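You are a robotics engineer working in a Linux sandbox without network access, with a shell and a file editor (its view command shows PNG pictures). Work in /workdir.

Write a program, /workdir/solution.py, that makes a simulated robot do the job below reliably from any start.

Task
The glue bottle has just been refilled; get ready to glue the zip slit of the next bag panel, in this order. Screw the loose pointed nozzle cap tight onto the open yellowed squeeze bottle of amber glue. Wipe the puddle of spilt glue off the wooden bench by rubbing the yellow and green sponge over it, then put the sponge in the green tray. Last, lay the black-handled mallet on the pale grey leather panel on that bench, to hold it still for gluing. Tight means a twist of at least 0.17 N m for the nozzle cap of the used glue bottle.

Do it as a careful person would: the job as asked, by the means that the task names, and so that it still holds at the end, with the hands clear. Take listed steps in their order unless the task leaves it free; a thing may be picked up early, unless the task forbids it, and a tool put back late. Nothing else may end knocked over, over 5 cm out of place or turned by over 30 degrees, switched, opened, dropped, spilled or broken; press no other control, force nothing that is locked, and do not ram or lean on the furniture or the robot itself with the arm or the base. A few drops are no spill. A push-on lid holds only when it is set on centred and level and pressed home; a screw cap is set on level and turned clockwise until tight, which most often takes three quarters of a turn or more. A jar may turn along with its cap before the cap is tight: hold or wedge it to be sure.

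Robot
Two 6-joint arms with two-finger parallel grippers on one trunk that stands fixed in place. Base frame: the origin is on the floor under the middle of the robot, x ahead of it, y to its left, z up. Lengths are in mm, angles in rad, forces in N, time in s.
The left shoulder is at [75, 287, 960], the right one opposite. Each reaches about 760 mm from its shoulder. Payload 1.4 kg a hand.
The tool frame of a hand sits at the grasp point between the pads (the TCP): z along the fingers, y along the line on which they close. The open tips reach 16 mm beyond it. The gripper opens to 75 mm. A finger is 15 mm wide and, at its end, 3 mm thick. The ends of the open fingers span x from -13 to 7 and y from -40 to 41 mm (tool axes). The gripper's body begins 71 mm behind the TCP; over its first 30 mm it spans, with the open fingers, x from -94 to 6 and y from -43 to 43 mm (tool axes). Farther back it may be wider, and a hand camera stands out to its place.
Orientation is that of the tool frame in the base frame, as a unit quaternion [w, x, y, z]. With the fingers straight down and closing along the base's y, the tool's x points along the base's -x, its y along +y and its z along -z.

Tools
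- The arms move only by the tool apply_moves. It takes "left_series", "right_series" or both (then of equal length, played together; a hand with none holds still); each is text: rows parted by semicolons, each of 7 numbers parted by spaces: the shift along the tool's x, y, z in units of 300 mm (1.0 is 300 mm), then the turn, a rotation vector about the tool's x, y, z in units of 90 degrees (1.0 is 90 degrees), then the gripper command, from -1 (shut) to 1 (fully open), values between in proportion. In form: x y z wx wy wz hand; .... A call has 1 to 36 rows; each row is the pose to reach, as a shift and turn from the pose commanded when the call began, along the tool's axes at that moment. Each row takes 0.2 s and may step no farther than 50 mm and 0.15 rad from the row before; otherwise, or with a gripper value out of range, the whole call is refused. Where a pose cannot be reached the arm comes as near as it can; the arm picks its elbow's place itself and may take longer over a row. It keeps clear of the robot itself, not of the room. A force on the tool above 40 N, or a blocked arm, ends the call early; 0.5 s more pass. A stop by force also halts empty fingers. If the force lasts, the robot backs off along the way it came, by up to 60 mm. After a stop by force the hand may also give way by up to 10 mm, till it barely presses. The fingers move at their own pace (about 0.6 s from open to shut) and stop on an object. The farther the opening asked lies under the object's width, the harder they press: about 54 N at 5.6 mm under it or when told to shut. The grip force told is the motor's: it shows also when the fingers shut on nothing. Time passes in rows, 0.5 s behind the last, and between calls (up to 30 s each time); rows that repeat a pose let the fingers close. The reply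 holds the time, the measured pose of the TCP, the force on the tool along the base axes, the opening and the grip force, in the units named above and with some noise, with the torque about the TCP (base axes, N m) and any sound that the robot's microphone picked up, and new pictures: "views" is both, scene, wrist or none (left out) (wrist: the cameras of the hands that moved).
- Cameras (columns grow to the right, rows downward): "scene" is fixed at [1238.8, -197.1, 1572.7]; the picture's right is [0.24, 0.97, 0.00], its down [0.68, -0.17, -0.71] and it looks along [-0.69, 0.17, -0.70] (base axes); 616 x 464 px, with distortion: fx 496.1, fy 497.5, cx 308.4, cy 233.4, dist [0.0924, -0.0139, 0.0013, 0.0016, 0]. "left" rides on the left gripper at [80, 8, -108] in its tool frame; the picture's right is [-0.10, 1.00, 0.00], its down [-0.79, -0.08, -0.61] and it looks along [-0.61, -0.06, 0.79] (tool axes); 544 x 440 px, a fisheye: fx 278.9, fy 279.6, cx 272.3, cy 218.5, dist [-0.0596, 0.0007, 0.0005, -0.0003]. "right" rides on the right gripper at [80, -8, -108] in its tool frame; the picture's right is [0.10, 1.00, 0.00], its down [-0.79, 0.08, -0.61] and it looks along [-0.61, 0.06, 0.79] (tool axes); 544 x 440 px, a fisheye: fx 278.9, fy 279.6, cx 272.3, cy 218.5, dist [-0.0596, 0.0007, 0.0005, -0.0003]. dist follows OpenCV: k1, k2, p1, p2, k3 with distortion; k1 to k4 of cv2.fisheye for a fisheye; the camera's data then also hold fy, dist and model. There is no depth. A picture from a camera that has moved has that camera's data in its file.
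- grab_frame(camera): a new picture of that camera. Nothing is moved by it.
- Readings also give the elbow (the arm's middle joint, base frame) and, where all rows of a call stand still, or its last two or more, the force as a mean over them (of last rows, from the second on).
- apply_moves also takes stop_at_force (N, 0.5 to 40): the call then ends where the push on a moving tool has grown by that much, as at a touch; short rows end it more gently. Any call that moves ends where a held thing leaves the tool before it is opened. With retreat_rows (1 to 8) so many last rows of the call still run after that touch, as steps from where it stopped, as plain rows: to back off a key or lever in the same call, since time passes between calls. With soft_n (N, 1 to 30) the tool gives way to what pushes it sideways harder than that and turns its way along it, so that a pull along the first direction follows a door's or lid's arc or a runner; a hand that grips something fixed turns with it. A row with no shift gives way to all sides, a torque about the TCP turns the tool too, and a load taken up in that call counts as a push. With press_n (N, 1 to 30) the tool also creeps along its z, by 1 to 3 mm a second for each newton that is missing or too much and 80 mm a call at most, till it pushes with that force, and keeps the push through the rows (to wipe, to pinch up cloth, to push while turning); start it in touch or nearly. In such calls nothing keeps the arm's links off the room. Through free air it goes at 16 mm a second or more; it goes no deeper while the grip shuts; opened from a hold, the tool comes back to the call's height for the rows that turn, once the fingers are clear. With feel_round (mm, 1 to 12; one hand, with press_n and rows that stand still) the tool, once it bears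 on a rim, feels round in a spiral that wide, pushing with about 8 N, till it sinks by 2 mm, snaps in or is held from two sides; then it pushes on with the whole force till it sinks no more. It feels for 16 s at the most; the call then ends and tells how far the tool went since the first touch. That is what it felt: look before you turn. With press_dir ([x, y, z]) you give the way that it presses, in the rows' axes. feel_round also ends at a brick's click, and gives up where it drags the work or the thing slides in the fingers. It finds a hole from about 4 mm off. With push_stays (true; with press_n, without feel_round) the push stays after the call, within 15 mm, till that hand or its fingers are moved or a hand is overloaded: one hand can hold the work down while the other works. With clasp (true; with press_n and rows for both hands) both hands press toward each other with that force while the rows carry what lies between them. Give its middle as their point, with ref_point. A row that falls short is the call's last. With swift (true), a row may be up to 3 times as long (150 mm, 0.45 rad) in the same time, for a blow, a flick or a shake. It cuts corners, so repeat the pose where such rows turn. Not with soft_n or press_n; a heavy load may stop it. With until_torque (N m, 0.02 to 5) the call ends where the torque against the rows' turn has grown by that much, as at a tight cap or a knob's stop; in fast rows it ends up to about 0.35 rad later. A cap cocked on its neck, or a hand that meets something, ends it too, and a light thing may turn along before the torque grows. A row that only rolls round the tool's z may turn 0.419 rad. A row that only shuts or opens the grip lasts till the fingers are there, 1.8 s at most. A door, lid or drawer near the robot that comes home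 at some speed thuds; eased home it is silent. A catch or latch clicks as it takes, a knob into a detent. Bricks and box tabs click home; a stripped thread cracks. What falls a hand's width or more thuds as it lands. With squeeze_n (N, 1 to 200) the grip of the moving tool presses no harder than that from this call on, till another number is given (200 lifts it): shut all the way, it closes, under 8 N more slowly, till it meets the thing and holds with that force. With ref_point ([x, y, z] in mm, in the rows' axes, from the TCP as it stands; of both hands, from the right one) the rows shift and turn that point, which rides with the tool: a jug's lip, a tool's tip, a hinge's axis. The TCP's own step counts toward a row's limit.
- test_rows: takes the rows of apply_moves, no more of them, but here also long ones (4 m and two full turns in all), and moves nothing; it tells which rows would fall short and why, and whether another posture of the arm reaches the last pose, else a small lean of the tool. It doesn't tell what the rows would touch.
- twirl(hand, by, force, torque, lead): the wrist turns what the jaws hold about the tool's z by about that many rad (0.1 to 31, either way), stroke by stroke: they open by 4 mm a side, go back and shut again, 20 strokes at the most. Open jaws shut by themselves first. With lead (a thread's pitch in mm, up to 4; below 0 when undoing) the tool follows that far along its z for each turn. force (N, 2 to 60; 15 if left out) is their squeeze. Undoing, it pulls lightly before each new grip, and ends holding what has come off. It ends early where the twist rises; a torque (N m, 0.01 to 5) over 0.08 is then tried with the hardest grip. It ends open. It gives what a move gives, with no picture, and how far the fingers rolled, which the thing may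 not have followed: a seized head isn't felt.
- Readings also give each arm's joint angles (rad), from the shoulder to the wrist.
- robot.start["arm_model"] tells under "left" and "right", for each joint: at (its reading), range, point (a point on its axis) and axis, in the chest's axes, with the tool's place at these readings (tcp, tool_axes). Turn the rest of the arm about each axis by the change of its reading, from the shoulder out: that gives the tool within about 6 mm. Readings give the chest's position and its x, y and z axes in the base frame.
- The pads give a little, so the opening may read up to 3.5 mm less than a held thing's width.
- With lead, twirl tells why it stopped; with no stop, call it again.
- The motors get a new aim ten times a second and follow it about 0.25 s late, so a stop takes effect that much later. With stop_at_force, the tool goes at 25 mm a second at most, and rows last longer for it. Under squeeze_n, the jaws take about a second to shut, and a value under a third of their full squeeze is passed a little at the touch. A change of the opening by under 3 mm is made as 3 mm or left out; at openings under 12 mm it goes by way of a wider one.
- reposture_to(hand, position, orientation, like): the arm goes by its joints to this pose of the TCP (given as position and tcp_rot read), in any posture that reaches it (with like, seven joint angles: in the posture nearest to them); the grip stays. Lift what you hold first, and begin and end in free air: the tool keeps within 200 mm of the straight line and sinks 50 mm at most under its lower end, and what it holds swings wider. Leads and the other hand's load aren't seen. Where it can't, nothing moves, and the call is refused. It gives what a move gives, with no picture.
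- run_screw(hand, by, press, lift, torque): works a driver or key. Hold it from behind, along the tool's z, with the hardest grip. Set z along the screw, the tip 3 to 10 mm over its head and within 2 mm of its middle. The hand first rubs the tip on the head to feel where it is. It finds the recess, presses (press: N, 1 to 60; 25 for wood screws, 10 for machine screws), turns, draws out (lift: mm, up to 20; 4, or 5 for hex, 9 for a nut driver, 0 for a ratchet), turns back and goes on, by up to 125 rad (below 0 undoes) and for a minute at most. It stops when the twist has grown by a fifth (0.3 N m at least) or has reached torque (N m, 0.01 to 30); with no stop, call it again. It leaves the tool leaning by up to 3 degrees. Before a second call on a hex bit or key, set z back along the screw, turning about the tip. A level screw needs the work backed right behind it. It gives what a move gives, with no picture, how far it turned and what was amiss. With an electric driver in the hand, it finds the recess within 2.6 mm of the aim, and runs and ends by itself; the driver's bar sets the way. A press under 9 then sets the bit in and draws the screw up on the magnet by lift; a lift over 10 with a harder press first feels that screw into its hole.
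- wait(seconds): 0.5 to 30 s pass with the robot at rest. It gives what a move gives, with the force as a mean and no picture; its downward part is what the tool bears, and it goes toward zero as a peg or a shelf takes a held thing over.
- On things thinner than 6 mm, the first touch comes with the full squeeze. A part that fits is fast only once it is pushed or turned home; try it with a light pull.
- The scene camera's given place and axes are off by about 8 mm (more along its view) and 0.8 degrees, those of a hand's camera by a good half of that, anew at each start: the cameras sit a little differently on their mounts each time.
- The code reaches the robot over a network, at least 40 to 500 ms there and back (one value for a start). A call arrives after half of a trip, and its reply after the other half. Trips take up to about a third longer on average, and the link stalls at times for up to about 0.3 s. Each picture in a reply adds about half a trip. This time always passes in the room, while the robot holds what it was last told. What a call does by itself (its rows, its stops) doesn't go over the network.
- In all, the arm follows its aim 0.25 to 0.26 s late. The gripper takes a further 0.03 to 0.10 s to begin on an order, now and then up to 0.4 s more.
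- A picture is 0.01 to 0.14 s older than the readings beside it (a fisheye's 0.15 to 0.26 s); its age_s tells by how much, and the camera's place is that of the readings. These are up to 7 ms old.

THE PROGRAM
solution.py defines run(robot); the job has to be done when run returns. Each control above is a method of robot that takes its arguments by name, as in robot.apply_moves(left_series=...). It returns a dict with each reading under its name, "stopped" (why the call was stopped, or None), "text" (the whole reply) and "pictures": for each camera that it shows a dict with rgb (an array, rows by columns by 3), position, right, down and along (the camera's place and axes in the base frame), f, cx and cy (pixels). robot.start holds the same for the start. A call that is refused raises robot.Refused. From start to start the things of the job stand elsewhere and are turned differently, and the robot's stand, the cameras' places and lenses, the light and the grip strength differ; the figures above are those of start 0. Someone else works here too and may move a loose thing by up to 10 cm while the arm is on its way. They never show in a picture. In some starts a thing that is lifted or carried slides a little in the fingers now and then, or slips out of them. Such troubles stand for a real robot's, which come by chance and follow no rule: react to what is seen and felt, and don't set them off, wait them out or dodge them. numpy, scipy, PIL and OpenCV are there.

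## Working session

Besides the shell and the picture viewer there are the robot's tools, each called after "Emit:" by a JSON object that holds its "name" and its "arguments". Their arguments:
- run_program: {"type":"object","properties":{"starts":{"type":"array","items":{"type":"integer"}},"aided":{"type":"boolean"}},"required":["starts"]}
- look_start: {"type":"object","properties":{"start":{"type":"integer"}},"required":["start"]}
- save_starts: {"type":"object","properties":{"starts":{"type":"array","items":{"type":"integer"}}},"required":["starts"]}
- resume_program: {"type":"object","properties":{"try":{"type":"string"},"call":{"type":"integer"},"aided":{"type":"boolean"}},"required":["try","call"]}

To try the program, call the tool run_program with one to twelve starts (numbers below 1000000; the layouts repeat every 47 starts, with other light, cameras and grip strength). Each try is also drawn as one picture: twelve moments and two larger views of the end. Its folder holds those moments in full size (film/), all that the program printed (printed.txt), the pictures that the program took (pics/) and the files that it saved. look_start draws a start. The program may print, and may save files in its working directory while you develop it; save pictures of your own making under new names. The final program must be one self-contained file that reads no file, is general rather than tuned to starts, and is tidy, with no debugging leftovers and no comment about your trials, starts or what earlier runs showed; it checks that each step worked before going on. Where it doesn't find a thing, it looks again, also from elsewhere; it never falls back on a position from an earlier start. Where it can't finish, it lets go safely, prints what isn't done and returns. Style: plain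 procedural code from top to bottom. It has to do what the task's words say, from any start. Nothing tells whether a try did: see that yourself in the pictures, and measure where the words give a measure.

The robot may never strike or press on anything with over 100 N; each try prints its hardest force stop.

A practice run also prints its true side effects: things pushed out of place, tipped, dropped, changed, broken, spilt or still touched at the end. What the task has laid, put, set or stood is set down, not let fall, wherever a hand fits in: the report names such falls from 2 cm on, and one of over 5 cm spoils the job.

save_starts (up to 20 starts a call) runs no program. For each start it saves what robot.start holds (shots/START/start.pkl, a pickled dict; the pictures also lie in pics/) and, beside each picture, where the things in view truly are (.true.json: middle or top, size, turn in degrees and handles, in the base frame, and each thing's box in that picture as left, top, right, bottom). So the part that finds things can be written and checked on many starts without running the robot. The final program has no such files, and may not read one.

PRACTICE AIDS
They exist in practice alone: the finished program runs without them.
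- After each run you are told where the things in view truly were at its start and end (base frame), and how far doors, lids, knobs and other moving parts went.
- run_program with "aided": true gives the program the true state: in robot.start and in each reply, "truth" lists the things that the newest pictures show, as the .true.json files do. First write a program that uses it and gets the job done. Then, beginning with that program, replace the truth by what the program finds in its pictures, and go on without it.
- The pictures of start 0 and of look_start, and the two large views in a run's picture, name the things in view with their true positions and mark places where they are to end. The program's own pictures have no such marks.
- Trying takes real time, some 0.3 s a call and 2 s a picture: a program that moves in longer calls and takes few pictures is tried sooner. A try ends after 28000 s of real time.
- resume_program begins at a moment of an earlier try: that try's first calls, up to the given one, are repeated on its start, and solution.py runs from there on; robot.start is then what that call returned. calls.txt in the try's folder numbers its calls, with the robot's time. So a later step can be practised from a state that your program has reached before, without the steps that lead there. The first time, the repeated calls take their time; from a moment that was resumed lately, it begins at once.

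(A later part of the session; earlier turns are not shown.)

```bash
cd /workdir && cat src/f_plan.py src/dev.py src/devrun.py
```

```text
# ---------------------------------------------------------------- choosing grasps and places

CAP_FOOT = 106.0                   # height of the screwed-on cap's lower edge


def make_place(xy, yaw=0.0, base=0.0, cost=0.0):
    return SimpleNamespace(xy=np.array(xy, float), yaw=yaw, base=base, cost=cost)


def make_grasp(name, spot, R, width, floor, cost=0.0):
    """A tool pose in a thing's own frame: pads round the spot, opened to width, tips that far over its foot."""
    tips = np.array([(x, y, 16) for x in (-13, 7) for y in (-width / 2, width / 2)]) @ R.T
    along = (spot[2] - floor + tips[:, 2].min() + 3 * R[2, 0]) / R[2, 2]
    return SimpleNamespace(name=name, p=spot - R @ [-3, 0, along], R=R, width=width, cost=cost)


def tilted(yaw, lean, roll=0):
    """Hand axes from degrees: leaning along the hand's body, and rolled sideways about that line."""
    return turn(np.radians(roll) * np.r_[heading(np.radians(yaw)), 0]) @ hand_axes(np.radians(yaw), np.radians(lean))


def raised(p, R, height):
    """A pose raised by height. A leaning hand also draws back as it rises, which keeps it within reach."""
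    return p + height * UP - max(0, height - 20) * R[:, 2] * [1, 1, 0] * (R[2, 2] > -0.95), R


def pose_for(grasp, place, height=0.0):
    """The tool's pose with the grasped thing at a place, or raised over it."""
    Z = about_up(place.yaw)
    return raised(at(place.xy, place.base) + Z @ grasp.p, Z @ grasp.R, height)


def facing(grasp, xy, yaw, base=0.0, cost=0.0):
    """The place for a held thing at which the hand's body points toward yaw."""
    return make_place(xy, yaw - direction(-grasp.R[:, 0]), base, cost)


def cheapest(options, extra_cost):
    """The option with the least sum of its own cost and a further one that takes time to work out, and that sum."""
    best, least = None, np.inf
    for option in sorted(options, key=lambda option: option.cost):
        if option.cost >= least:
            break
        cost = option.cost + extra_cost(option)
        if cost < least:
            best, least = option, cost
    return best, least


def tightness(gap):
    """What a small clearance costs."""
    return max(0.0, 22 - gap) / 5 if gap > 5 else np.inf


def descent_cost(arm, grasp, place, load, onto):
    if joints_for(arm, *pose_for(grasp, place, 20)) is None:
        return np.inf
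    poses = [pose_for(grasp, place, height) for height in (70, 45, 20, 0)]
    return tightness(room(arm, poses, hand_balls(arm, grasp.width, load), (grasp.name, "bench", onto)))


def pick_cost(arm, grasp, place):
    """What it costs to take a thing at a place; a grasp that has failed before costs more."""
    failures = sum(old.name == grasp.name and np.allclose(old.R, grasp.R, atol=0.05) for old in world.failed)
    return 2 * failures + descent_cost(arm, grasp, place, None, "panel" if place.base else None)


def put_cost(arm, grasp, place, onto):
    return descent_cost(arm, grasp, place, grasp, onto)


def cap_grasp(yaw, lean, cost=0.0):
    return make_grasp("cap", np.array([0, 0, 10]), tilted(yaw, lean), 46, 2, cost)


def bodies_round_cap(arm, lean):
    """The yaws at which the hand could turn the cap, clockwise, each with the arm's balls or None if out of reach."""
    grasp, hand, bottle = cap_grasp(0, lean), hand_balls(arm, 40), known("bottle")
    bodies = []
    for yaw in bearing(arm, bottle.xy) + np.radians(np.arange(100, -125, -10)):
        low, high = (joints_for(arm, *pose_for(grasp, make_place(bottle.xy, yaw, CAP_FOOT), h)) for h in (0, 34))
        bodies.append((yaw, None if low is None or high is None else body_balls(arm, low, hand)))
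    return bodies


def longest_stroke(bodies, others):
    """The first yaw and the sweep of the longest clockwise stroke that keeps clear of the other arm's balls."""
    best = (0.0, 0.0)
    for clear, run in itertools.groupby(bodies, lambda body: body[1] is not None and gap_between(body[1], others) > 4):
        yaws = [yaw for yaw, _ in run]
        if clear and yaws[0] - yaws[-1] > best[1]:
            best = (yaws[0], yaws[0] - yaws[-1])
    return best


def best_stroke(bodies_by_lean, others):
    """The cost, the hand's lean, the first yaw and the sweep of the best stroke."""
    return min((lean / 8 + 2 / sweep if sweep > 0.3 else np.inf, lean, yaw, sweep)
               for lean, bodies in bodies_by_lean.items() for yaw, sweep in [longest_stroke(bodies, others)])


def best_hold(left, right):
    """A grasp round the bottle's body, from the side, that leaves the other hand room to turn the cap."""
    bottle = known("bottle")
    bodies = {lean: bodies_round_cap(right, lean) for lean in (0, 8, 15, 32)}
    toward = np.degrees(bearing(left, bottle.xy))
    grasps = [SimpleNamespace(name="bottle", p=[0, 0, 80] - R @ [0, 0, 15], R=R, width=75, cost=abs(skew) / 40)
              for skew in range(-40, 41, 10) for R in [tilted(toward + skew, 78)]]

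    def extra_cost(grasp):
        cost = pick_cost(left, grasp, bottle)
        if cost < np.inf:
            held = body_balls(left, joints_for(left, *pose_for(grasp, bottle)), hand_balls(left, 60))
            cost += best_stroke(bodies, held + [0, 0, 0, 3.5, 0])[0]
        return cost

    return cheapest(grasps, extra_cost)[0]


def sponge_grasps(rolls):
    return [make_grasp("sponge", np.array([0, 0, 20]), tilted(yaw, lean, roll), 75, 10 - abs(roll) / 4,
                       abs(lean - 24) / 12 + abs(roll) / 10)
            for yaw, lean, roll in itertools.product((0, 180), (12, 20, 28, 36, 44), rolls)]


def wiping_lanes(arm, grasp, yaw):
    """Side-to-side lanes over the glue, as far as there is room for them, and the share of the glue they cover."""
    glue, hand = spin(world.glue, -yaw), hand_balls(arm, 40, grasp)
    near, far = glue[:, 0].min() + 28, glue[:, 0].max() - 28
    lanes, covered = [], np.zeros(len(glue), bool)
    for ahead in np.linspace(near, far, int((far - near) / 45) + 2) if far > near else [(near + far) / 2]:
        band = np.abs(glue[:, 0] - ahead) < 40
        if not band.any():
            continue
        across = np.arange(glue[band, 1].min() - 6, glue[band, 1].max() + 13, 6)
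        places = [(side, facing(grasp, spin([ahead, side], yaw), yaw)) for side in across]
        runs = itertools.groupby(places, lambda spot: room(arm, [pose_for(grasp, spot[1], 10)], hand, ("bench",)) > 6
                                 and room(arm, [pose_for(grasp, spot[1])], hand, ("bench", "panel")) > 6)
        run = max((list(run) for clear, run in runs if clear), key=len, default=[])
        if len(run) > 2:
            lanes.append([place for _, place in run])
            covered |= band & (glue[:, 1] > run[0][0] - 26) & (glue[:, 1] < run[-1][0] + 26)
    return lanes, covered.mean()


def best_wipe(arm, grasp):
    """The lanes that cover most of the glue, and the share that they cover."""
    best = ([], 0.0)
    for skew in (0, -20, 20, -40, 40):
        lanes, share = wiping_lanes(arm, grasp, bearing(arm, world.glue.mean(0)) + np.radians(skew))
        if share > best[1]:
            best = (lanes, share)
        if share == 1:
            break
    return best


def best_spot_in_tray(arm, grasp):
    tray = known("tray")
    spots = [facing(grasp, tray.xy, bearing(arm, tray.xy) + np.radians(skew), TRAY_FLOOR, abs(skew) / 30)
             for skew in range(-90, 91, 15)]
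    return cheapest(spots, lambda spot: put_cost(arm, grasp, spot, "tray"))


def shaft_grasps(spots, leans, rolls, leeway):
    """Grasps along the mallet that keep the fingers off its head; each leeway mm from its centre of mass costs 1."""
    grasps = []
    for s, yaw, lean, roll in itertools.product(spots, (0, 180), leans, rolls):
        grasp = make_grasp("mallet", np.array([s, 0, 14.5]), tilted(yaw, lean, roll), 44, 3,
                           lean / 30 + abs(roll) / 10 + abs(s + 52) / leeway)
        balls = bare_hand(1, 44)
        x, _, z = (balls[:, :3] @ grasp.R.T + grasp.p).T
        if (np.hypot(x + 109, z - 15.5) - balls[:, 3]).min() > 15.5 + 1.5:
            grasps.append(grasp)
    return grasps


def mallet_lifts():
    return shaft_grasps((-35, -52, -60, -64, -68), (12, 20, 28, 35, 41, 46, 50, 53), [0], 12)


def mallet_slides():
    """Grasps that will do for sliding the mallet: anywhere along it, or on either half of its head."""
    leans = (10, 20, 28, 36, 43, 50, 53)
    grasps = shaft_grasps((-72, -63, -55, -45, -15, 25, 60, 95), leans, (0, -16, 16), 80)
    return grasps + [make_grasp("mallet", np.array([-109, -side * 25, 15.5]), tilted(90 * side, lean), 54, 3, 1 + lean / 30)
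                     for side, lean in itertools.product((-1, 1), leans)]


def overhang(mallet):
    """How far the ends of the mallet's head or the middle of its grip lie outside the panel."""
    return beyond("panel", mallet.xy + spin([(-109, -40), (-109, 40), (50, 0)], mallet.yaw)).max()


def rests_on_panel():
    """Places for the mallet on the panel: best along it, with head and handle on it, on the near side of its slit."""
    panel = known("panel")
    near = heading(wrapped(panel.yaw + np.pi / 2, np.pi) + np.pi)
    rests = []
    for skew, along, shift, flip in itertools.product(range(-32, 33, 8), (10, 20, 30, 40), range(-20, 41, 10), (0, np.pi)):
        yaw = panel.yaw + flip + np.radians(skew)
        rest = make_place(panel.xy + along * heading(yaw) + shift * near, yaw, PANEL_TOP)
        rest.cost = abs(skew) / 16 + abs(shift - 10) / 20 + abs(along - 30) / 30 + max(0, overhang(rest) + 16) / 4
        rests.append(rest)
    return [rest for rest in rests if overhang(rest) < 20]


def best_rest(arm, grasp, rests):
    return cheapest(rests, lambda rest: put_cost(arm, grasp, rest, "panel"))


def slide_path(start, end, step):
    n = int((np.linalg.norm(end.xy - start.xy) + 150 * abs(end.yaw - start.yaw)) / step) + 1
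    return [make_place(start.xy + (end.xy - start.xy) * k / n, start.yaw + (end.yaw - start.yaw) * k / n)
            for k in range(1, n + 1)]


def well_on_bench(name, place):
    front_edge = MAP_X[np.argmax((world.weight > 0).mean(1) > 0.25)]
    return min(place.xy[0] + spin(block[:2], place.yaw)[0] - max(block[2:4]) for block in BLOCKS[name]) > front_edge + 10


def best_slide(arm, lifts, slides):
    """A grasp for sliding a thing, and where to, so that one of the lifts can take it there or after a further slide."""
    thing = known(lifts[0].name)
    slides = [grasp for grasp in slides if pick_cost(arm, grasp, thing) < np.inf]
    inward = bearing(arm, thing.xy) + np.pi
    shifts = [far * heading(inward + np.radians(a)) for far in (50, 100, 160) for a in (0, -35, 35, -70, 70)]
    shifts += [np.zeros(2)] + [60 * heading(inward + np.radians(a)) for a in (-110, 110, -150, 150)]
    ends = [make_place(thing.xy + shift, thing.yaw + np.radians(twist))
            for shift, twist in itertools.product(shifts, range(-180, 181, 20)) if twist or shift.any()]
    ends = [end for end in ends if well_on_bench(thing.name, end)]

    def effort(a, b):
        return np.linalg.norm(a.xy - b.xy) / 80 + abs(a.yaw - b.yaw) / 0.7

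    def slide_cost(grasp, end):
        poses = [pose_for(grasp, place) for place in slide_path(thing, end, 40)[::-1]] + [pose_for(grasp, end, 45)]
        return tightness(room(arm, poses, hand_balls(arm, grasp.width, grasp), (grasp.name, "bench")))

    def extra_cost(end):
        end.grasp, cost = cheapest(slides, lambda grasp: slide_cost(grasp, end))
        return cost

    del world.things[thing.name]
    goals = [(end, cheapest(lifts, lambda grasp: pick_cost(arm, grasp, end))[1] - lifts[0].cost) for end in ends]
    goals = [(goal, cost) for goal, cost in goals if cost < 8]
    for end in ends:
        further = [2 * cost + (0 if goal is end else 6 + 5 * effort(end, goal)) for goal, cost in goals]
        end.cost = effort(thing, end) + min(further, default=np.linalg.norm(end.xy - arm.points[0, :2]) / 20)
    end = cheapest(ends, extra_cost)[0]
    world.things[thing.name] = thing
    return end


# ---- dev
import pickle, time as _t
np.set_printoptions(precision=2,suppress=True,linewidth=170)
CALLS=[]; VIEWS=[]
class Spy:
    def __init__(s,r): s.r=r; s.start=r.start; s.Refused=r.Refused
    def __getattr__(s,n):
        f=getattr(s.r,n)
        def g(**k):
            o=f(**k); CALLS.append((n,k,o)); return o
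        return g
_mv=make_view
def make_view(p,n):
    v=_mv(p,n); v.call=len(CALLS); v.told=(v.p,v.R); VIEWS.append(v)
    if len(VIEWS)>20:
        for k in ('kinds','red','yellow','light','colour','free','wood'): vars(VIEWS[-12]).pop(k,None)
    return v
def dump():
    keep=('name','rgb','p','R','fx','fy','cx','cy','dist','fisheye','located','q','call','support','told','bodies')
    pickle.dump(dict(start=world.robot.start,calls=CALLS,views=[{k:getattr(v,k) for k in keep if hasattr(v,k)} for v in VIEWS],arms=world.arms,looks=globals().get("LOOKS_LOG"),grain=world.grain,weight=world.weight),open('log.pkl','wb'))
def thing(name):
    return [t for t in world.robot.start['truth'] if t['name'].startswith(name) and 'centre' in t][0]
def deg(R,R0=None): return np.degrees(rotvec(R@(FINGERS_DOWN if R0 is None else R0).T))
def tr(name):
    return [t for t in world.read['truth'] if t['name'].startswith(name) and 'centre' in t]
def st(arm,tag='',name=None):
    p,R=tool_pose(arm); r=world.read; n=arm.name
    print(len(CALLS),tag,(p-[0,0,760]).round(1),'z',R[:,2].round(2),'op',r[n+'_opening'],'F',r[n+'_wrist_force'],'T',r[n+'_torque'],*[(t['centre'],t.get('yaw'),t.get('tilt')) for t in (tr(name) if name else [])])
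import traceback, functools
NAMES=dict(bottle='used',cap='nozz',sponge='spon',tray='tray',panel='top pan',mallet='two')
TRUTH={}
def tru(n):
    for r in [world.robot.start]+[c[2] for c in CALLS][::-1][:0]: pass
    for r in [c[2] for c in CALLS[::-1]]+[world.robot.start]:
        for t in r.get('truth',[]):
            if t['name'].startswith(NAMES[n]) and 'centre' in t: return '%s y%s t%s'%([int(c) for c in t['centre']],t.get('yaw'),t.get('tilt'))
    return ''
def say(*a): print('[%d]'%len(CALLS),*a,flush=True)
def fmt(x):
    if isinstance(x,SimpleNamespace):
        if hasattr(x,'bias'): return x.name
        if hasattr(x,'width'): return 'G(%s p%s z%s c%.1f)'%(x.name,x.p.round(0),x.R[:,2].round(2),x.cost)
        if hasattr(x,'xy'): return 'P(%s %.0f b%.0f%s)'%(x.xy.round(1),np.degrees(x.yaw),x.base,' s%.2f f%.2f v%.2f'%(x.score,x.fit,x.seen) if hasattr(x,'score') else '')
        return 'view(%s,%s)'%(x.name,x.located)
    if isinstance(x,(list,tuple)): return '['+', '.join(fmt(y) for y in x[:5])+']'
    if isinstance(x,np.ndarray): return str(x.round(1)) if x.size<7 else 'arr%d'%len(x)
    if isinstance(x,float): return '%.2f'%x
    if callable(x) or isinstance(x,dict): return '.'
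    return str(x)
def spy(name,extra=None,args=True):
    f=globals()[name]
    def g(*a,**k):
        t=_t.process_time(); r=f(*a,**k); t=_t.process_time()-t
        say(name,' '.join(fmt(x) for x in a) if args else '','->',fmt(r),extra(*a) if extra else '','%.1fs'%t if t>1.5 else ''); return r
    globals()[name]=g
def armstate(arm,*a):
    p,R=tool_pose(arm); r=world.read; n=arm.name
    return 'tcp%s op%s F%s'%((p-[0,0,760]).round(1),r[n+'_opening'],r[n+'_wrist_force'])
_find=find; LOOKS_LOG=[]
def find(name,views,middle,half):
    r=_find(name,views,middle,half); LOOKS_LOG.append((len(CALLS),name,[v.call for v in views],np.array(middle),half,r and dict(vars(r)))); return r
_ip=in_place; IP=[]
def in_place(t,views):
    r=_ip(t,views); IP.append((len(CALLS),t.name,r[0].score,r[0].fit,r[0].seen,r[1])); return r
def check_extra(name,views):
    l=[x for x in LOOKS_LOG if x[0]==len(CALLS)]
    return ' '.join('%s%s%.2f%s'%(x[1][:3],'=' if x[5] else '!',x[2],'/%.2f'%x[3] if x[3]!=1 else '') for x in IP if x[0]==len(CALLS))+' | '+' '.join('%s:%s'%(x[1][:3],'-' if x[5] is None else '%.2f/%.2f'%(x[5]['score'],x[5]['fit'])) for x in l)+' now '+fmt(world.things[name])+' true '+tru(name)
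spy('check_on',check_extra); spy('lower',lambda arm,g,*a:armstate(arm)+' '+tru(g.name)); spy('shut_on',lambda arm,g:armstate(arm)+' '+tru(g.name))
spy('take_stock',lambda v:' '.join(n+fmt(t)+' true '+tru(n)+'\n' for n,t in world.things.items())+fmt(world.glue),False)
for n in ('cap_in_hand','cap_on_bottle','sponge_in_tray','find_neck','best_hold','best_slide','glue_left','usable','refind'):
    if n!='refind': spy(n,(lambda *a:tru('cap')) if n.startswith('cap') else None,False)
spy('read_twist',lambda arm:'yaw %.0f '%np.degrees(direction(-tool_pose(arm)[1][:,0]))+armstate(arm)+tru('cap')+tru('bottle'),False)
spy('let_go',lambda arm,p:armstate(arm)); spy('rub',armstate,False); spy('check_hold',lambda arm:armstate(arm)+tru(arm.load.name))
_fu=fit_upright
_lb=learn_bias
def learn_bias(arm,view):
    p,R=tool_pose(arm); _lb(arm,view)
    if world.things: say('   bias',arm.name,pose_gap(*tool_pose(arm),p,R).round(1),view.support)
spy('lay_mallet',lambda:'overhang %.0f '%overhang(known('mallet'))+fmt(known('mallet'))+fmt(known('panel'))+tru('mallet')+tru('panel'))
spy('hold_bottle',lambda arm,o:armstate(arm)+tru('bottle'))
_route=route
def route(arm,start,goal,hand):
    r=_route(arm,start,goal,hand); say('route',arm.name,(chain(arm,goal)[0]-[0,0,760]).round(0),'lift %.2f gap %.0f'%(goal[1]-r[0][-2][1] if len(r[0])>1 else 0,r[1])); return r
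import os
_print=print; OUT=open('out.txt','w')
def print(*a,**k):
    _print(*a,file=OUT,flush=True)
    if not str(a[0]).startswith('['): _print(*a)
_run=run
def run(robot):
    t=_t.process_time()
    try: _run(Spy(robot))
    except Exception: print(traceback.format_exc()[-900:])
    finally:
        say('cpu %.0f'%(_t.process_time()-t),'pictures',len(VIEWS),'time',world.read['time_s']); dump()
```

```bash
cd /workdir && cat src/g_steps.py
```

```text
# ---------------------------------------------------------------- taking and putting

# The squeeze in N for each thing, and the least and most opening in mm that tell it is properly held.
GRIPS = {"cap": (60, 27.5, 34), "bottle": (20, 50, 68), "sponge": (15, 22, 62), "mallet": (200, 9, 34)}
MALLET_WEIGHT = 4.0


def look_for(arm, name):
    """Look with the hand's camera and the scene's for a thing. Tells how much has changed round the hand, in mm."""
    view = look(arm)
    return check_on(name, [view, look_from_scene()] if view.located else [view])


def lower(arm, grasp, place, heights):
    """Steer down over a place, unless something stops the hand. Tells by how many mm the tool ends over its goal."""
    before = np.inf
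    for height in heights:
        steer(arm, *pose_for(grasp, place, height))
        above = tool_pose(arm)[0][2] - pose_for(grasp, place, height)[0][2]
        if above > max(8, before + 3):
            break
        before = above
    return tool_pose(arm)[0][2] - pose_for(grasp, place)[0][2]


def rise(arm, height=70):
    """Draw the hand straight up out of where it is, as far as the arm reaches."""
    poses = [raised(*tool_pose(arm), h) for h in (8, 20, 32, 45, 70) if h <= height]
    poses = list(itertools.takewhile(lambda pose: joints_for(arm, *pose, 0.02) is not None, poses))
    if poses:
        drive(arm, poses)


def holds(arm, name):
    return GRIPS[name][1] <= opening(arm) <= GRIPS[name][2]


def shut_on(arm, grasp):
    """Close the fingers on a thing, which from then on counts as part of the hand, held as the hand really stands."""
    set_grip(arm, 0, GRIPS[grasp.name][0])
    thing, (p, R) = world.things.pop(grasp.name), tool_pose(arm)
    foot, tilt = (at(thing.xy, thing.base) - p) @ R, rotvec(pose_for(grasp, thing)[1].T @ R)[1]
    foot[1] = -grasp.p @ grasp.R[:, 1]
    arm.load, arm.source = copy.copy(grasp), thing
    arm.load.R = grasp.R @ turn([0, tilt, 0])
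    arm.load.p = -arm.load.R @ foot
    if not holds(arm, grasp.name):
        let_go(arm, thing)
        world.failed.append(grasp)
        raise Trouble(f"the fingers did not close properly on the {grasp.name}")


def take(arm, name, choose):
    """Grasp a thing as choose() says, looking again on the way down in case it has been moved."""
    for _ in range(4):
        thing, grasp = known(name), choose()
        if not grasp:
            raise Trouble(f"the {arm.name} hand has no way to grasp the {name}")
        set_grip(arm, grasp.width)
        travel(arm, *pose_for(grasp, thing, 70))
        if look_for(arm, name) > 25 or pick_cost(arm, grasp, thing) == np.inf:
            continue
        lower(arm, grasp, thing, (55, 42))
        if look_for(arm, name) > 15:
            rise(arm, 32)
            continue
        if lower(arm, grasp, thing, (30, 20, 10, 4, 0, 0)) > (4 if name == "cap" else 6):
            world.failed.append(grasp)
            raise Trouble(f"the fingers met something on the way down to the {name}")
        return shut_on(arm, grasp)
    raise Trouble(f"the {name} does not stay where it was seen")


def held_place(arm):
    """Where the held thing is, going by the tool's pose."""
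    p, R = tool_pose(arm)
    Z = R @ arm.load.R.T
    foot = p - Z @ arm.load.p
    return make_place(foot[:2], direction(Z[:, 0]), foot[2] - BENCH)


def let_go(arm, place):
    """Open the fingers on a thing that stands at a place."""
    grasp, arm.load, arm.burden = arm.load, None, 0.0
    world.things[grasp.name] = SimpleNamespace(name=grasp.name, xy=place.xy, yaw=place.yaw, base=place.base)
    set_grip(arm, grasp.width)


def check_hold(arm):
    if not holds(arm, arm.load.name):
        raise Trouble(f"the {arm.load.name} has slipped in the fingers")


def set_down(arm, place):
    """Lower the held thing from over a place till it rests there, let go and draw back."""
    if lower(arm, arm.load, place, (50, 35, 20, 10, 4, 1)) > 20:
        raise Trouble(f"the {arm.load.name} met something on the way down")
    arm.burden = 0.0
    drive(arm, [pose_for(arm.load, place)], press=1)
    now = held_place(arm)
    let_go(arm, make_place(now.xy, now.yaw, place.base))
    rise(arm)


def carry_over(arm, onto, choose, height=70):
    """Bring the held thing over the place that choose() gives on another thing, which may get moved meanwhile."""
    for _ in range(4):
        place = choose()
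        if not place:
            raise Trouble(f"the {arm.load.name} cannot be brought to the {onto}")
        travel(arm, *pose_for(arm.load, place, height))
        check_hold(arm)
        if look_for(arm, onto) < 15:
            return choose() or place
    raise Trouble(f"the {onto} does not stay where it was seen")


def pick_up(arm, lifts, slides):
    """Take a thing by the best of the lifts, after sliding it over the bench if none is good where it lies."""
    name, plan = lifts[0].name, SimpleNamespace(end=None)

    def choose():
        grasp, cost = cheapest(lifts, lambda grasp: pick_cost(arm, grasp, known(name)))
        plan.end = None if cost < lifts[0].cost + 4 or known(name).base else best_slide(arm, lifts, slides)
        return plan.end.grasp if plan.end else grasp

    for _ in range(5):
        take(arm, name, choose)
        if not plan.end:
            return
        grasp = plan.end.grasp
        drive(arm, [pose_for(grasp, place) for place in slide_path(arm.source, plan.end, 12)], step=12)
        steer(arm, *pose_for(grasp, plan.end))
        now = held_place(arm)
        let_go(arm, make_place(now.xy, now.yaw))
        rise(arm)
        look_for(arm, name)
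    raise Trouble(f"the {name} could not be slid to where it can be lifted")


def usable(grasps, later_cost):
    """The grasps that can go on to do what is needed, with the cost of that added, best first."""
    for grasp in grasps:
        grasp.cost += later_cost(grasp)
    grasps = sorted((grasp for grasp in grasps if grasp.cost < np.inf), key=lambda grasp: grasp.cost)
    if not grasps:
        raise Trouble("no grasp reaches the place where the thing is needed")
    return [grasp for grasp in grasps if grasp.cost < grasps[0].cost + 5]


# ---------------------------------------------------------------- the cap

def cap_in_hand(arm, view):
    """Where a view from the hand shows the held cap's foot, in the tool's frame."""
    p, R = view.p - view.R @ arm.lens_R.T @ arm.lens_p, view.R @ arm.lens_R.T
    frame = R @ arm.load.R.T
    return (fit_round([view], CAP, p - frame @ arm.load.p, 6, frame, frame.T[:2])[0] - p) @ R


def cap_on_bottle(views):
    """The foot of the cap that the views show on the bottle's neck, or None."""
    foot, fit = fit_round(views, CAP, at(known("bottle").xy, CAP_FOOT + 3), 8, ways=np.eye(3), usable=unhidden)
    return foot if fit > 0.5 else None


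def find_cap_on_bottle(arm):
    """Look from above for the cap on the bottle's neck, and bring both places up to date. Gives the cap's height."""
    foot = cap_on_bottle([look(arm), look_from_scene()])
    if foot is None:
        del world.things["cap"]
        raise Trouble("the cap is not on the bottle")
    known("bottle").xy = known("cap").xy = foot[:2]
    return foot[2] - BENCH


def cap_stroke(arm, leans):
    """The hand's lean, its first yaw and the sweep of the best stroke for turning the cap on the bottle."""
    cost, lean, first, sweep = best_stroke({lean: bodies_round_cap(arm, lean) for lean in leans}, other_balls(arm))
    if cost == np.inf:
        raise Trouble("there is no room to turn the cap")
    return lean, first, sweep


def find_neck(arm, place):
    """Lower the held cap over the bottle's neck, trying a little aside if it lands on the rim. Tells how high it sits."""
    middle = place.xy
    for aside in ((0, 0), (-2, 0), (2, 0), (0, 2), (0, -2), (-4, 0), (4, 0)):
        place.xy = middle + spin(aside, direction(-tool_pose(arm)[1][:, 0]))
        seat = lower(arm, arm.load, place, (22, 18, 15, 12, 8, 4, 2))
        if seat < 9:
            return seat
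        drive(arm, [pose_for(arm.load, place, 22)])
    raise Trouble("the cap did not go over the neck")


def set_cap_on(arm):
    """Put the cap on the bottle's neck and give it a first turn."""
    lean = cap_stroke(arm, (14, 24, 32))[0]
    toward = np.degrees(bearing(arm, known("cap").xy))
    grasps = [cap_grasp(toward + skew, lean, abs(skew) / 40) for skew in range(-105, 106, 15)]
    take(arm, "cap", lambda: cheapest(grasps, lambda grasp: pick_cost(arm, grasp, known("cap")))[0])
    grasp = arm.load
    gripped = cap_in_hand(arm, snap(arm))
    grasp.p = (grasp.p - grasp.R @ gripped) / 2
    rise(arm)

    def neck():
        return facing(grasp, known("bottle").xy, cap_stroke(arm, [lean])[1], CAP_FOOT)

    lower(arm, grasp, carry_over(arm, "bottle", neck, 34), (30, 26))
    view = look(arm)
    if np.linalg.norm(cap_in_hand(arm, view) - gripped) > 2.5:
        raise Trouble("the cap has slid in the fingers")
    if refind("bottle", [view]) > 8:
        raise Trouble("the bottle has moved")
    start, sweep = neck(), min(3.3, cap_stroke(arm, [lean])[2])
    seat = find_neck(arm, start)
    turns = [make_place(start.xy, start.yaw - angle, CAP_FOOT + seat) for angle in np.arange(0, sweep, 0.1)]
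    drive(arm, [pose_for(grasp, turns[0])], press=12)
    drive(arm, [pose_for(grasp, place) for place in turns[1:]], press=12)
    drive(arm, [pose_for(grasp, turns[-1], -1)])
    let_go(arm, make_place(start.xy, 0, CAP_FOOT))
    rise(arm, 45)
    find_cap_on_bottle(arm)


def hold_bottle(arm, other):
    """Grasp the bottle's body from the side. The camera cannot see the bench from there, so it looks from above first."""
    bottle = known("bottle")
    set_grip(arm, 75)
    for _ in range(4):
        grasp = best_hold(arm, other)
        if not grasp:
            raise Trouble("the left hand has no way to hold the bottle")
        yaw = direction(grasp.R[:, 2])
        poses = [(at(bottle.xy - back * heading(yaw), 190), hand_axes(yaw, np.radians(50))) for back in (150, 190, 230, 270)]
        travel(arm, *next((pose for pose in poses if joints_for(arm, *pose) is not None), poses[-1]))
        if look_for(arm, "bottle") < 15:
            break
    travel(arm, *pose_for(grasp, bottle, 70))
    lower(arm, grasp, bottle, (55, 42))
    foot = cap_on_bottle([sort_pixels(snap(arm)), look_from_scene()])
    if foot is None:
        raise Trouble("the bottle is not where it was")
    bottle.xy = world.things["cap"].xy = foot[:2]
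    if lower(arm, grasp, bottle, (30, 20, 12, 5, 0, 0)) > 6:
        raise Trouble("the fingers met something on the way down to the bottle")
    set_grip(arm, 0, GRIPS["bottle"][0])
    if not holds(arm, "bottle"):
        raise Trouble("the fingers did not close properly on the bottle")


def read_twist(arm):
    """The torque against a clockwise turn, as the motors tell it."""
    return world.read[arm.name + "_torque"][2]


def tighten_cap():
    """Hold the bottle with the left hand and turn the cap, stroke by stroke, till it resists well over 0.17 N m."""
    left, arm = world.arms["left"], world.arms["right"]
    if not capped():
        set_cap_on(arm)
    go_to_lookout(arm)
    hold_bottle(left, arm)
    lean, first, sweep = cap_stroke(arm, (0, 8, 15, 32))
    grasp, sweep = cap_grasp(0, lean), min(sweep, 1.7)

    def pose(angle, height=0.0):
        return pose_for(grasp, make_place(world.things["cap"].xy, first - angle, CAP_FOOT), height)

    set_grip(arm, grasp.width)
    travel(arm, *pose(0, 34))
    find_cap_on_bottle(arm)
    lower(arm, grasp, make_place(known("cap").xy, first, CAP_FOOT), (24, 14, 6, 0, 0))
    idle = []
    for angle in np.linspace(0, sweep, 5)[1:]:
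        drive(arm, [pose(a) for a in np.linspace(angle - sweep / 4, angle, 4)[1:]])
        idle.append(read_twist(arm))
    angle, turned, twist = sweep, 0.0, 0.0
    while twist < 0.25:
        if angle > sweep - 0.04:
            if turned > 4 * np.pi:
                raise Trouble("the cap turns without getting tight")
            drive(arm, [pose(angle)])
            set_grip(arm, 40)
            drive(arm, [pose(a) for a in np.linspace(angle, 0, int(angle / 0.12) + 2)[1:]])
            steer(arm, *pose(0))
            set_grip(arm, 0, GRIPS["cap"][0])
            if not holds(arm, "cap"):
                raise Trouble("the fingers did not close properly on the cap")
            angle = 0.0
        step = min(0.3 if twist < 0.06 else 0.12 if twist < 0.15 else 0.05, sweep - angle)
        drive(arm, [pose(a) for a in np.linspace(angle, angle + step, 2 + int(step / 0.11))[1:]], press=5)
        angle, turned = angle + step, turned + step
        idle.append(read_twist(arm))
        twist = idle[-1] - np.median(idle)
    drive(arm, [tool_pose(arm)])
    set_grip(arm, grasp.width)
    rise(arm, 32)
    set_grip(left, 75)
    height = find_cap_on_bottle(arm)
    go_to_lookout(arm)
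    rise(left)
    go_to_lookout(left, 0)
    if height > CAP_FOOT + 4:
        raise Trouble("the cap does not sit fully down on the bottle")


# ---------------------------------------------------------------- the spill and the sponge

def hold_sponge(arm, later_cost):
    if not arm.load:
        pick_up(arm, usable(sponge_grasps([0]), later_cost), sponge_grasps((0, -12, 12, -24, 24)))
        rise(arm)
        check_hold(arm)


def rub(arm, lanes):
    """Press the sponge on the bench and rub it to and fro along each lane."""
    grasp = arm.load
    start = lanes[0][len(lanes[0]) // 2]
    travel(arm, *pose_for(grasp, start, 70))
    check_hold(arm)
    lower(arm, grasp, start, (45, 20, 8, 0))
    for lane in lanes:
        middle = len(lane) // 2
        for stretch in (lane[middle::-1], lane, lane[:middle - 1:-1]):
            drive(arm, [pose_for(grasp, place) for place in stretch], press=4, rub=2)
            p, R = pose_for(grasp, stretch[-1])
            for _ in range(2):
                if np.linalg.norm((tool_pose(arm)[0] - p)[:2]) > 4:
                    steer(arm, np.r_[p[:2], tool_pose(arm)[0][2]], R)
    rise(arm)


def glue_left(arm):
    """The places of the puddle that still show glue, seen with the sponge drawn out of the way."""
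    go_to_lookout(arm, 0)
    view = look(arm)
    shown = glue_shown([view] * view.located + [look_from_scene()], world.puddle)
    left = world.puddle[shown > 0.1]
    return left[(cdist(left, left) < 4.5).sum(1) > 4]


def wipe_spill():
    """Rub the sponge over the glue till the cameras show none."""
    arm = world.arms["left"]
    if world.puddle is None:
        raise Trouble("the puddle has not been found")
    shares = {}

    def later_cost(grasp):
        lean = round(grasp.R[2, 2], 2)
        if lean not in shares:
            shares[lean] = best_wipe(arm, grasp)[1]
        return 40 * (1 - shares[lean]) + best_spot_in_tray(arm, grasp)[1]

    for _ in range(4):
        if not len(world.glue):
            return
        hold_sponge(arm, later_cost)
        lanes = best_wipe(arm, arm.load)[0]
        if not lanes:
            break
        rub(arm, lanes)
        world.glue = glue_left(arm)
    if len(world.glue) > 0.02 * len(world.puddle):
        raise Trouble("some glue is still on the bench")


def sponge_in_tray(views):
    """Whether any of the views shows the sponge's yellow foam inside the green tray."""
    xy = known("tray").xy + spin(lattice(0, 66, 2.0), known("tray").yaw)
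    return any((votes([view], "foam", xy, 14) > 0.3).sum() > 80 for view in views)


def store_sponge():
    """Set the sponge down in the middle of the tray."""
    arm = world.arms["left"]
    if arm.load or "sponge" in world.things:
        hold_sponge(arm, lambda grasp: best_spot_in_tray(arm, grasp)[1])
        set_down(arm, carry_over(arm, "tray", lambda: best_spot_in_tray(arm, arm.load)[0]))
    views = [look(arm), look_from_scene()]
    go_to_lookout(arm)
    world.things.pop("sponge", None)
    if not sponge_in_tray(views + [look(arm)]):
        raise Trouble("the sponge is not in the tray")


# ---------------------------------------------------------------- the mallet

def lay_mallet():
    """Lay the mallet along the panel."""
    arm = world.arms["right"]
    rests = rests_on_panel()
    pick_up(arm, usable(mallet_lifts(), lambda grasp: best_rest(arm, grasp, rests)[1]), mallet_slides())
    arm.burden = MALLET_WEIGHT
    rise(arm)
    check_hold(arm)
    set_down(arm, carry_over(arm, "panel", lambda: best_rest(arm, arm.load, rests_on_panel())[0]))
    go_to_lookout(arm, 1)
    views = [look(arm), look_from_scene()]
    go_to_lookout(arm)
    refind("panel", views)
    refind("mallet", views)
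    if overhang(known("mallet")) > 12:
        raise Trouble("the mallet does not lie fully on the panel")


# ---------------------------------------------------------------- the job

def free_hands():
    """Put back what the hands still hold, open them and draw them clear."""
    for arm in reversed(world.arms.values()):
        if arm.load and opening(arm) < 5:
            arm.load, arm.burden = None, 0.0
        if arm.load:
            rise(arm, 20)
            travel(arm, *pose_for(arm.load, arm.source, 70))
            set_down(arm, arm.source)
        else:
            set_grip(arm, min(75, max(46, opening(arm) + 16)))
            rise(arm, 45)
        go_to_lookout(arm)


def attempt(step):
    """Do a step. If it goes wrong, free the hands, look where everything is now and begin it again."""
    for tries_left in range(4, -1, -1):
        try:
            return step()
        except (Trouble, world.robot.Refused) as trouble:
            print(f"{trouble}; " + ("trying again" if tries_left else "giving up"))
            free_hands()
            if not tries_left:
                raise
            look_round()


def run(robot):
    world.robot = robot
    steps = [(tighten_cap, "screwing the cap tight"), (wipe_spill, "wiping up the glue"),
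             (store_sponge, "putting the sponge in the tray"), (lay_mallet, "laying the mallet on the panel")]
    try:
        take_stock(survey())
        while steps:
            attempt(steps[0][0])
            steps.pop(0)
        print("Done: cap tight, spill wiped, sponge in the tray, mallet on the panel.")
    except (Trouble, robot.Refused) as trouble:
        print(f"Stopped because {trouble}. Not done: {', '.join(text for _, text in steps)}.")
```

```bash
cd /workdir && cat tmp/t41.py tmp/lay.py tmp/t35.py tmp/o.sh; cat tmp/off.py
```

```text
exec(open('/workdir/tmp/lay.py').read())
for i in (22,38,6):
    T=layout(i); park(); arm=world.arms['right']; t=time.time()
    try:
        rests=rests_on_panel()
        U=usable(mallet_lifts(), lambda g: best_rest(arm,g,rests)[1]); t1=time.time()-t; n=0
        while n<3:
            g,c=cheapest(U,lambda g:pick_cost(arm,g,T['mallet']))
            if c<U[0].cost+4: break
            e=best_slide(arm,U,mallet_slides()); n+=1
            print('    slide',T['mallet'].xy,np.degrees(T['mallet'].yaw),'->',e.xy.round(),np.degrees(e.yaw).round(),e.grasp.p.round())
            T['mallet'].xy,T['mallet'].yaw=e.xy,e.yaw
        r=best_rest(arm,g or U[0],rests)[0]
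        print(i,len(U),'%.1f %.1f'%(U[0].cost,c),g.p.round(),'lean %.0f'%np.degrees(np.arccos(-g.R[2,2])),spin(r.xy-T['panel'].xy,-T['panel'].yaw).round(),'%.0f'%np.degrees(wrapped(r.yaw-T['panel'].yaw)),'%.0f'%overhang(r),'%.1fs %.1fs'%(t1,time.time()-t),flush=True)
    except Trouble as e: print(i,e)
exec(open('/workdir/tmp/off.py').read())
import time
sys.path.insert(0,'/workdir/tmp'); import kin
def tr(i,n):
    for k in (i,i+47):
        if k>59: break
        for c in ('scene','left','right'):
            for t in kin.truth(k,c):
                if t['name'].startswith(n) and 'centre' in t: return t
def axis(t):
    c=np.array(t['corners'])[:,:2]; return direction(max([c[1]-c[0],c[2]-c[1]],key=np.linalg.norm))
def mk(n,xy,yaw): return SimpleNamespace(name=n,xy=np.array(xy[:2],float),yaw=yaw,base=0.0)
def layout(i):
    st=kin.load(i); world.read.update(st); world.arms={n:make_arm(n,st) for n in ('left','right')}
    T={}
    T['bottle']=mk('bottle',tr(i,'used')['centre'],0); T['cap']=mk('cap',tr(i,'nozz')['centre'],0)
    T['sponge']=mk('sponge',tr(i,'spon')['centre'],axis(tr(i,'spon'))); T['panel']=mk('panel',tr(i,'top pan')['centre'],np.radians(71))
    t=tr(i,'tray'); T['tray']=mk('tray',t['centre'],np.radians(t['yaw'])) if t else mk('tray',[560,400],0)
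    T['mallet']=mk('mallet',tr(i,'two')['centre'],np.radians(tr(i,'two')['yaw']-90))
    world.things=T; return T
def park():
    for a in world.arms.values():
        x,y,yaw,lean=LOOKOUTS[a.name][-1]; q=joints_for(a,at([x,y],235),hand_axes(np.radians(yaw),np.radians(lean)))
        j=np.zeros(7); j[JOINTS]=q; world.read[a.name+'_joint angles']=j
world.weight=(MAP_XY[...,0]>330)*1.0
exec(open('/workdir/tmp/lay.py').read())
for i in range(47):
    T=layout(i); park(); b=T['bottle']; r=world.arms['right']; l=world.arms['left']
    s1=best_stroke({lean:bodies_round_cap(r,lean) for lean in (14,24,32)},other_balls(r))
    T['cap'].xy=b.xy; T['cap'].base=106
    g=best_hold(l,r)
    if g is None: print(i,'NONE'); continue
    held=body_balls(l,joints_for(l,*pose_for(g,b)),hand_balls(l,60))
    s=best_stroke({lean:bodies_round_cap(r,lean) for lean in (0,8,15,32)},held)
    print('%d: %d/%.0f k%.0f %d/%.0f'%(i,s1[1],np.degrees(s1[3]),g.cost*40,s[1],np.degrees(s[3])),end=' | ',flush=True)
cut -c1-${4:-200} /workdir/runs/$1/out.txt | grep -v "bias\|route" | sed 's/ G([^)]*)//; s/ s0\.[0-9]* f[01]\.[0-9]* v0\.[0-9]*//; s/yNone tNone//; s/\[view(\([a-z]*\),True), view(scene,True)\]//' | awk '/read_twist/{printf "%s ",$4; next}{print}' | sed -n "${2:-1},${3:-1000}p"
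import pickle,sys,glob,numpy as np,cv2
np.set_printoptions(precision=2,suppress=True,linewidth=170)
for f in sorted(glob.glob('/workdir/src/[a-g]_*.py')): exec(compile(open(f).read(),f,'exec'))
def loadlog(d):
    L=pickle.load(open(f'/workdir/runs/{d}/log.pkl','rb')); V=[]
    for v in L['views']:
        pic=dict(rgb=v['rgb'],position=v['p'],right=v['R'][:,0],down=v['R'][:,1],along=v['R'][:,2],f=v['fx'],fy=v['fy'],cx=v['cx'],cy=v['cy'],dist=v['dist'],model='fisheye' if v['fisheye'] else 'radial')
        w=make_view(pic,v['name'])
        for k in v:
            if k!='rgb': setattr(w,k,v[k])
        V.append(w)
    L['V']=V; L['by']={v.call:v for v in V if v.call>0}; L['scene']=[v for v in V if v.name=='scene'][0]
    return L
def ring(xy,r,h,n=60):
    a=np.linspace(0,2*np.pi,n); return at(np.asarray(xy)+r*np.c_[np.cos(a),np.sin(a)],h)
def crop(v,X,half,size=450,curves=(),gain=1):
    c=project(v,np.array(X,float)); s=size/(2*half)
    M=np.array([[s,0,size/2-s*c[0]],[0,s,size/2-s*c[1]]],np.float32)
    im=cv2.warpAffine(v.rgb[:,:,::-1].copy(),M,(size,size),flags=cv2.INTER_CUBIC)
    if gain!=1: im=np.clip((im.astype(np.float32)-np.median(im,(0,1)))*gain+128,0,255).astype(np.uint8)
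    for cu in curves:
        for u in project(v,cu)@M[:,:2].T+M[:,2]: cv2.circle(im,(int(u[0]*8),int(u[1]*8)),8,(255,0,0),-1,cv2.LINE_AA,3)
    cv2.putText(im,f'{v.name} {v.call}',(4,14),0,0.5,(0,0,255),1)
    return im
def grid(ims,n,f='/workdir/tmp/m.png'):
    ims=list(ims)
    while len(ims)%n: ims.append(ims[0]*0)
    cv2.imwrite(f,np.vstack([np.hstack(ims[i:i+n]) for i in range(0,len(ims),n)]))
def truth(L,name):
    return [t for t in L['start']['truth'] if t['name'].startswith(name) and 'centre' in t][0]
def state(L,call):
    world.read.update(L['start'])
    for c in L['calls'][:call]: world.read.update(c[2])
    world.arms=L['arms']
def bodies(L):
    for v in L['V']:
        if not hasattr(v,'bodies'):
            state(L,v.call); v.bodies={a.name:(read_joints(a),hand_balls(a,opening(a))) for a in world.arms.values()}
    state(L,len(L['calls']))
```

```bash
cd /workdir && sed -i 's/for i in (22,38,6):/for i in eval(sys.argv[1]):/' tmp/t41.py && (timeout 560 python tmp/t41.py "range(0,47,2)" > tmp/t41a.txt 2>&1 & timeout 560 python tmp/t41.py "range(1,47,2)" > tmp/t41b.txt 2>&1; wait); cat tmp/t41a.txt tmp/t41b.txt | cut -c1-130
```

```text
    slide [ 715. -285.] -250.00000000000003 -> [ 683. -380.] -310.0 [-109.   33.   19.]
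    slide [ 682.96 -379.73] -310.0 -> [ 639. -403.] -310.0 [-109.   30.   20.]
    slide [ 638.69 -402.98] -310.0 -> [ 639. -403.] -330.0 [-63.   0.  20.]
0 3 9.9 15.6 [-74.   0.  19.] lean 50 [10. 40.] 0 9 1.7s 5.2s
    slide [ 798. -305.] 27.0 -> [ 798. -305.] 7.0 [-69.   3.  25.]
2 14 8.4 10.8 [-70.   0.  19.] lean 50 [ 18. -18.] -24 -9 1.3s 2.7s
4 20 6.1 7.9 [-73.   0.  19.] lean 46 [19. -6.] -16 -9 1.3s 1.3s
    slide [ 624. -309.] -116.00000000000001 -> [ 606. -356.] -76.0 [-50.  -3.  25.]
6 11 7.8 10.6 [-69.   0.  19.] lean 46 [10.  7.] -16 4 1.2s 5.4s
    slide [ 563. -487.] -108.0 -> [ 563. -487.] -88.0 [-109.  -29.   20.]
8 39 1.5 3.3 [-61.   0.  19.] lean 46 [30. 10.] 0 -22 1.4s 3.9s
Traceback (most recent call last):
  File "/workdir/tmp/t41.py", line 11, in <module>
    print('    slide',T['mallet'].xy,np.degrees(T['mallet'].yaw),'->',e.xy.round(),np.degrees(e.yaw).round(),e.grasp.p.round())
                                                                      ^^^^
AttributeError: 'NoneType' object has no attribute 'xy'
1 47 1.2 1.4 [-60.   0.  20.] lean 35 [30. 10.] 0 -22 1.8s 1.8s
3 39 1.5 3.3 [-61.   0.  19.] lean 46 [30. 10.] 0 -22 1.4s 1.4s
    slide [ 675. -235.] 83.0 -> [ 675. -235.] 63.0 [-109.   31.   20.]
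5 29 1.9 3.7 [-61.   0.  19.] lean 46 [20. 10.] 0 -18 1.3s 4.2s
7 30 1.9 3.7 [-61.   0.  19.] lean 46 [20. 10.] 0 -18 1.3s 1.3s
    slide [ 799. -340.] -47.0 -> [ 749. -337.] -27.0 [-109.  -33.   19.]
9 27 1.9 3.7 [-61.   0.  19.] lean 46 [20. 10.] 0 -18 1.4s 2.3s
11 29 1.9 3.7 [-61.   0.  19.] lean 46 [20. 10.] 0 -18 1.3s 1.4s
    slide [ 647. -332.] -124.0 -> [ 562. -385.] -84.0 [-38.  -3.  26.]
13 30 1.9 3.7 [-61.   0.  19.] lean 46 [20. 10.] 0 -18 1.3s 4.7s
    slide [ 680. -283.] -267.0 -> [ 680. -283.] -307.0 [-109.   32.   20.]
15 39 1.5 3.3 [-61.   0.  19.] lean 46 [30. 10.] 0 -22 1.4s 4.5s
17 39 1.4 2.5 [-60.   0.  20.] lean 41 [30. 10.] 0 -22 1.4s 1.4s
19 54 0.9 0.9 [-59.   0.  20.] lean 28 [30. 10.] 0 -22 1.7s 1.7s
21 21 3.9 5.7 [-61.   0.  19.] lean 46 [20.  7.] -8 -10 1.2s 1.3s
    slide [ 697. -235.] -22.0 -> [ 697. -235.] -2.0 [-23.   0.  20.]
23 21 4.2 6.0 [-61.   0.  19.] lean 46 [20.  7.] -8 -10 1.3s 3.8s
25 30 1.9 3.7 [-61.   0.  19.] lean 46 [20. 10.] 0 -18 1.3s 1.3s
    slide [ 649. -524.] -90.0 -> [ 649. -524.] -70.0 [-109.  -31.   20.]
27 14 8.6 11.1 [-73.   0.  19.] lean 46 [18. -8.] -24 1 1.3s 3.4s
29 21 3.9 7.0 [-74.   0.  19.] lean 50 [20. 10.] 0 -18 1.3s 1.3s
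    slide [ 620. -314.] -111.0 -> [ 602. -361.] -71.0 [-50.  -3.  25.]
31 30 1.9 3.7 [-61.   0.  19.] lean 46 [20. 10.] 0 -18 1.5s 6.0s
    slide [ 615. -320.] -95.0 -> [ 565. -318.] -75.0 [-109.  -30.   20.]
33 31 2.4 4.2 [-61.   0.  19.] lean 46 [20. 10.] 0 -18 1.5s 4.7s
    slide [ 593. -279.] -258.0 -> [ 551. -252.] -278.0 [-109.   30.   20.]
35 46 1.2 1.4 [-60.   0.  20.] lean 35 [30. 10.] 0 -22 2.3s 6.3s
    slide [ 533. -339.] -94.0 -> [ 549. -397.] -74.0 [-59.   0.  20.]
37 25 1.9 3.7 [-61.   0.  19.] lean 46 [20. 10.] 0 -18 1.7s 5.0s
39 47 1.2 2.7 [-44.  -0.  20.] lean 35 [-38.  21.] 164 -20 1.9s 1.9s
41 47 1.2 2.7 [-44.  -0.  20.] lean 35 [-38.  21.] 164 -20 1.8s 1.8s
43 21 3.9 5.7 [-61.   0.  19.] lean 46 [20.  7.] -8 -10 1.4s 1.4s
45 47 1.2 1.4 [-60.   0.  20.] lean 35 [30. 10.] 0 -22 1.8s 1.8s
```

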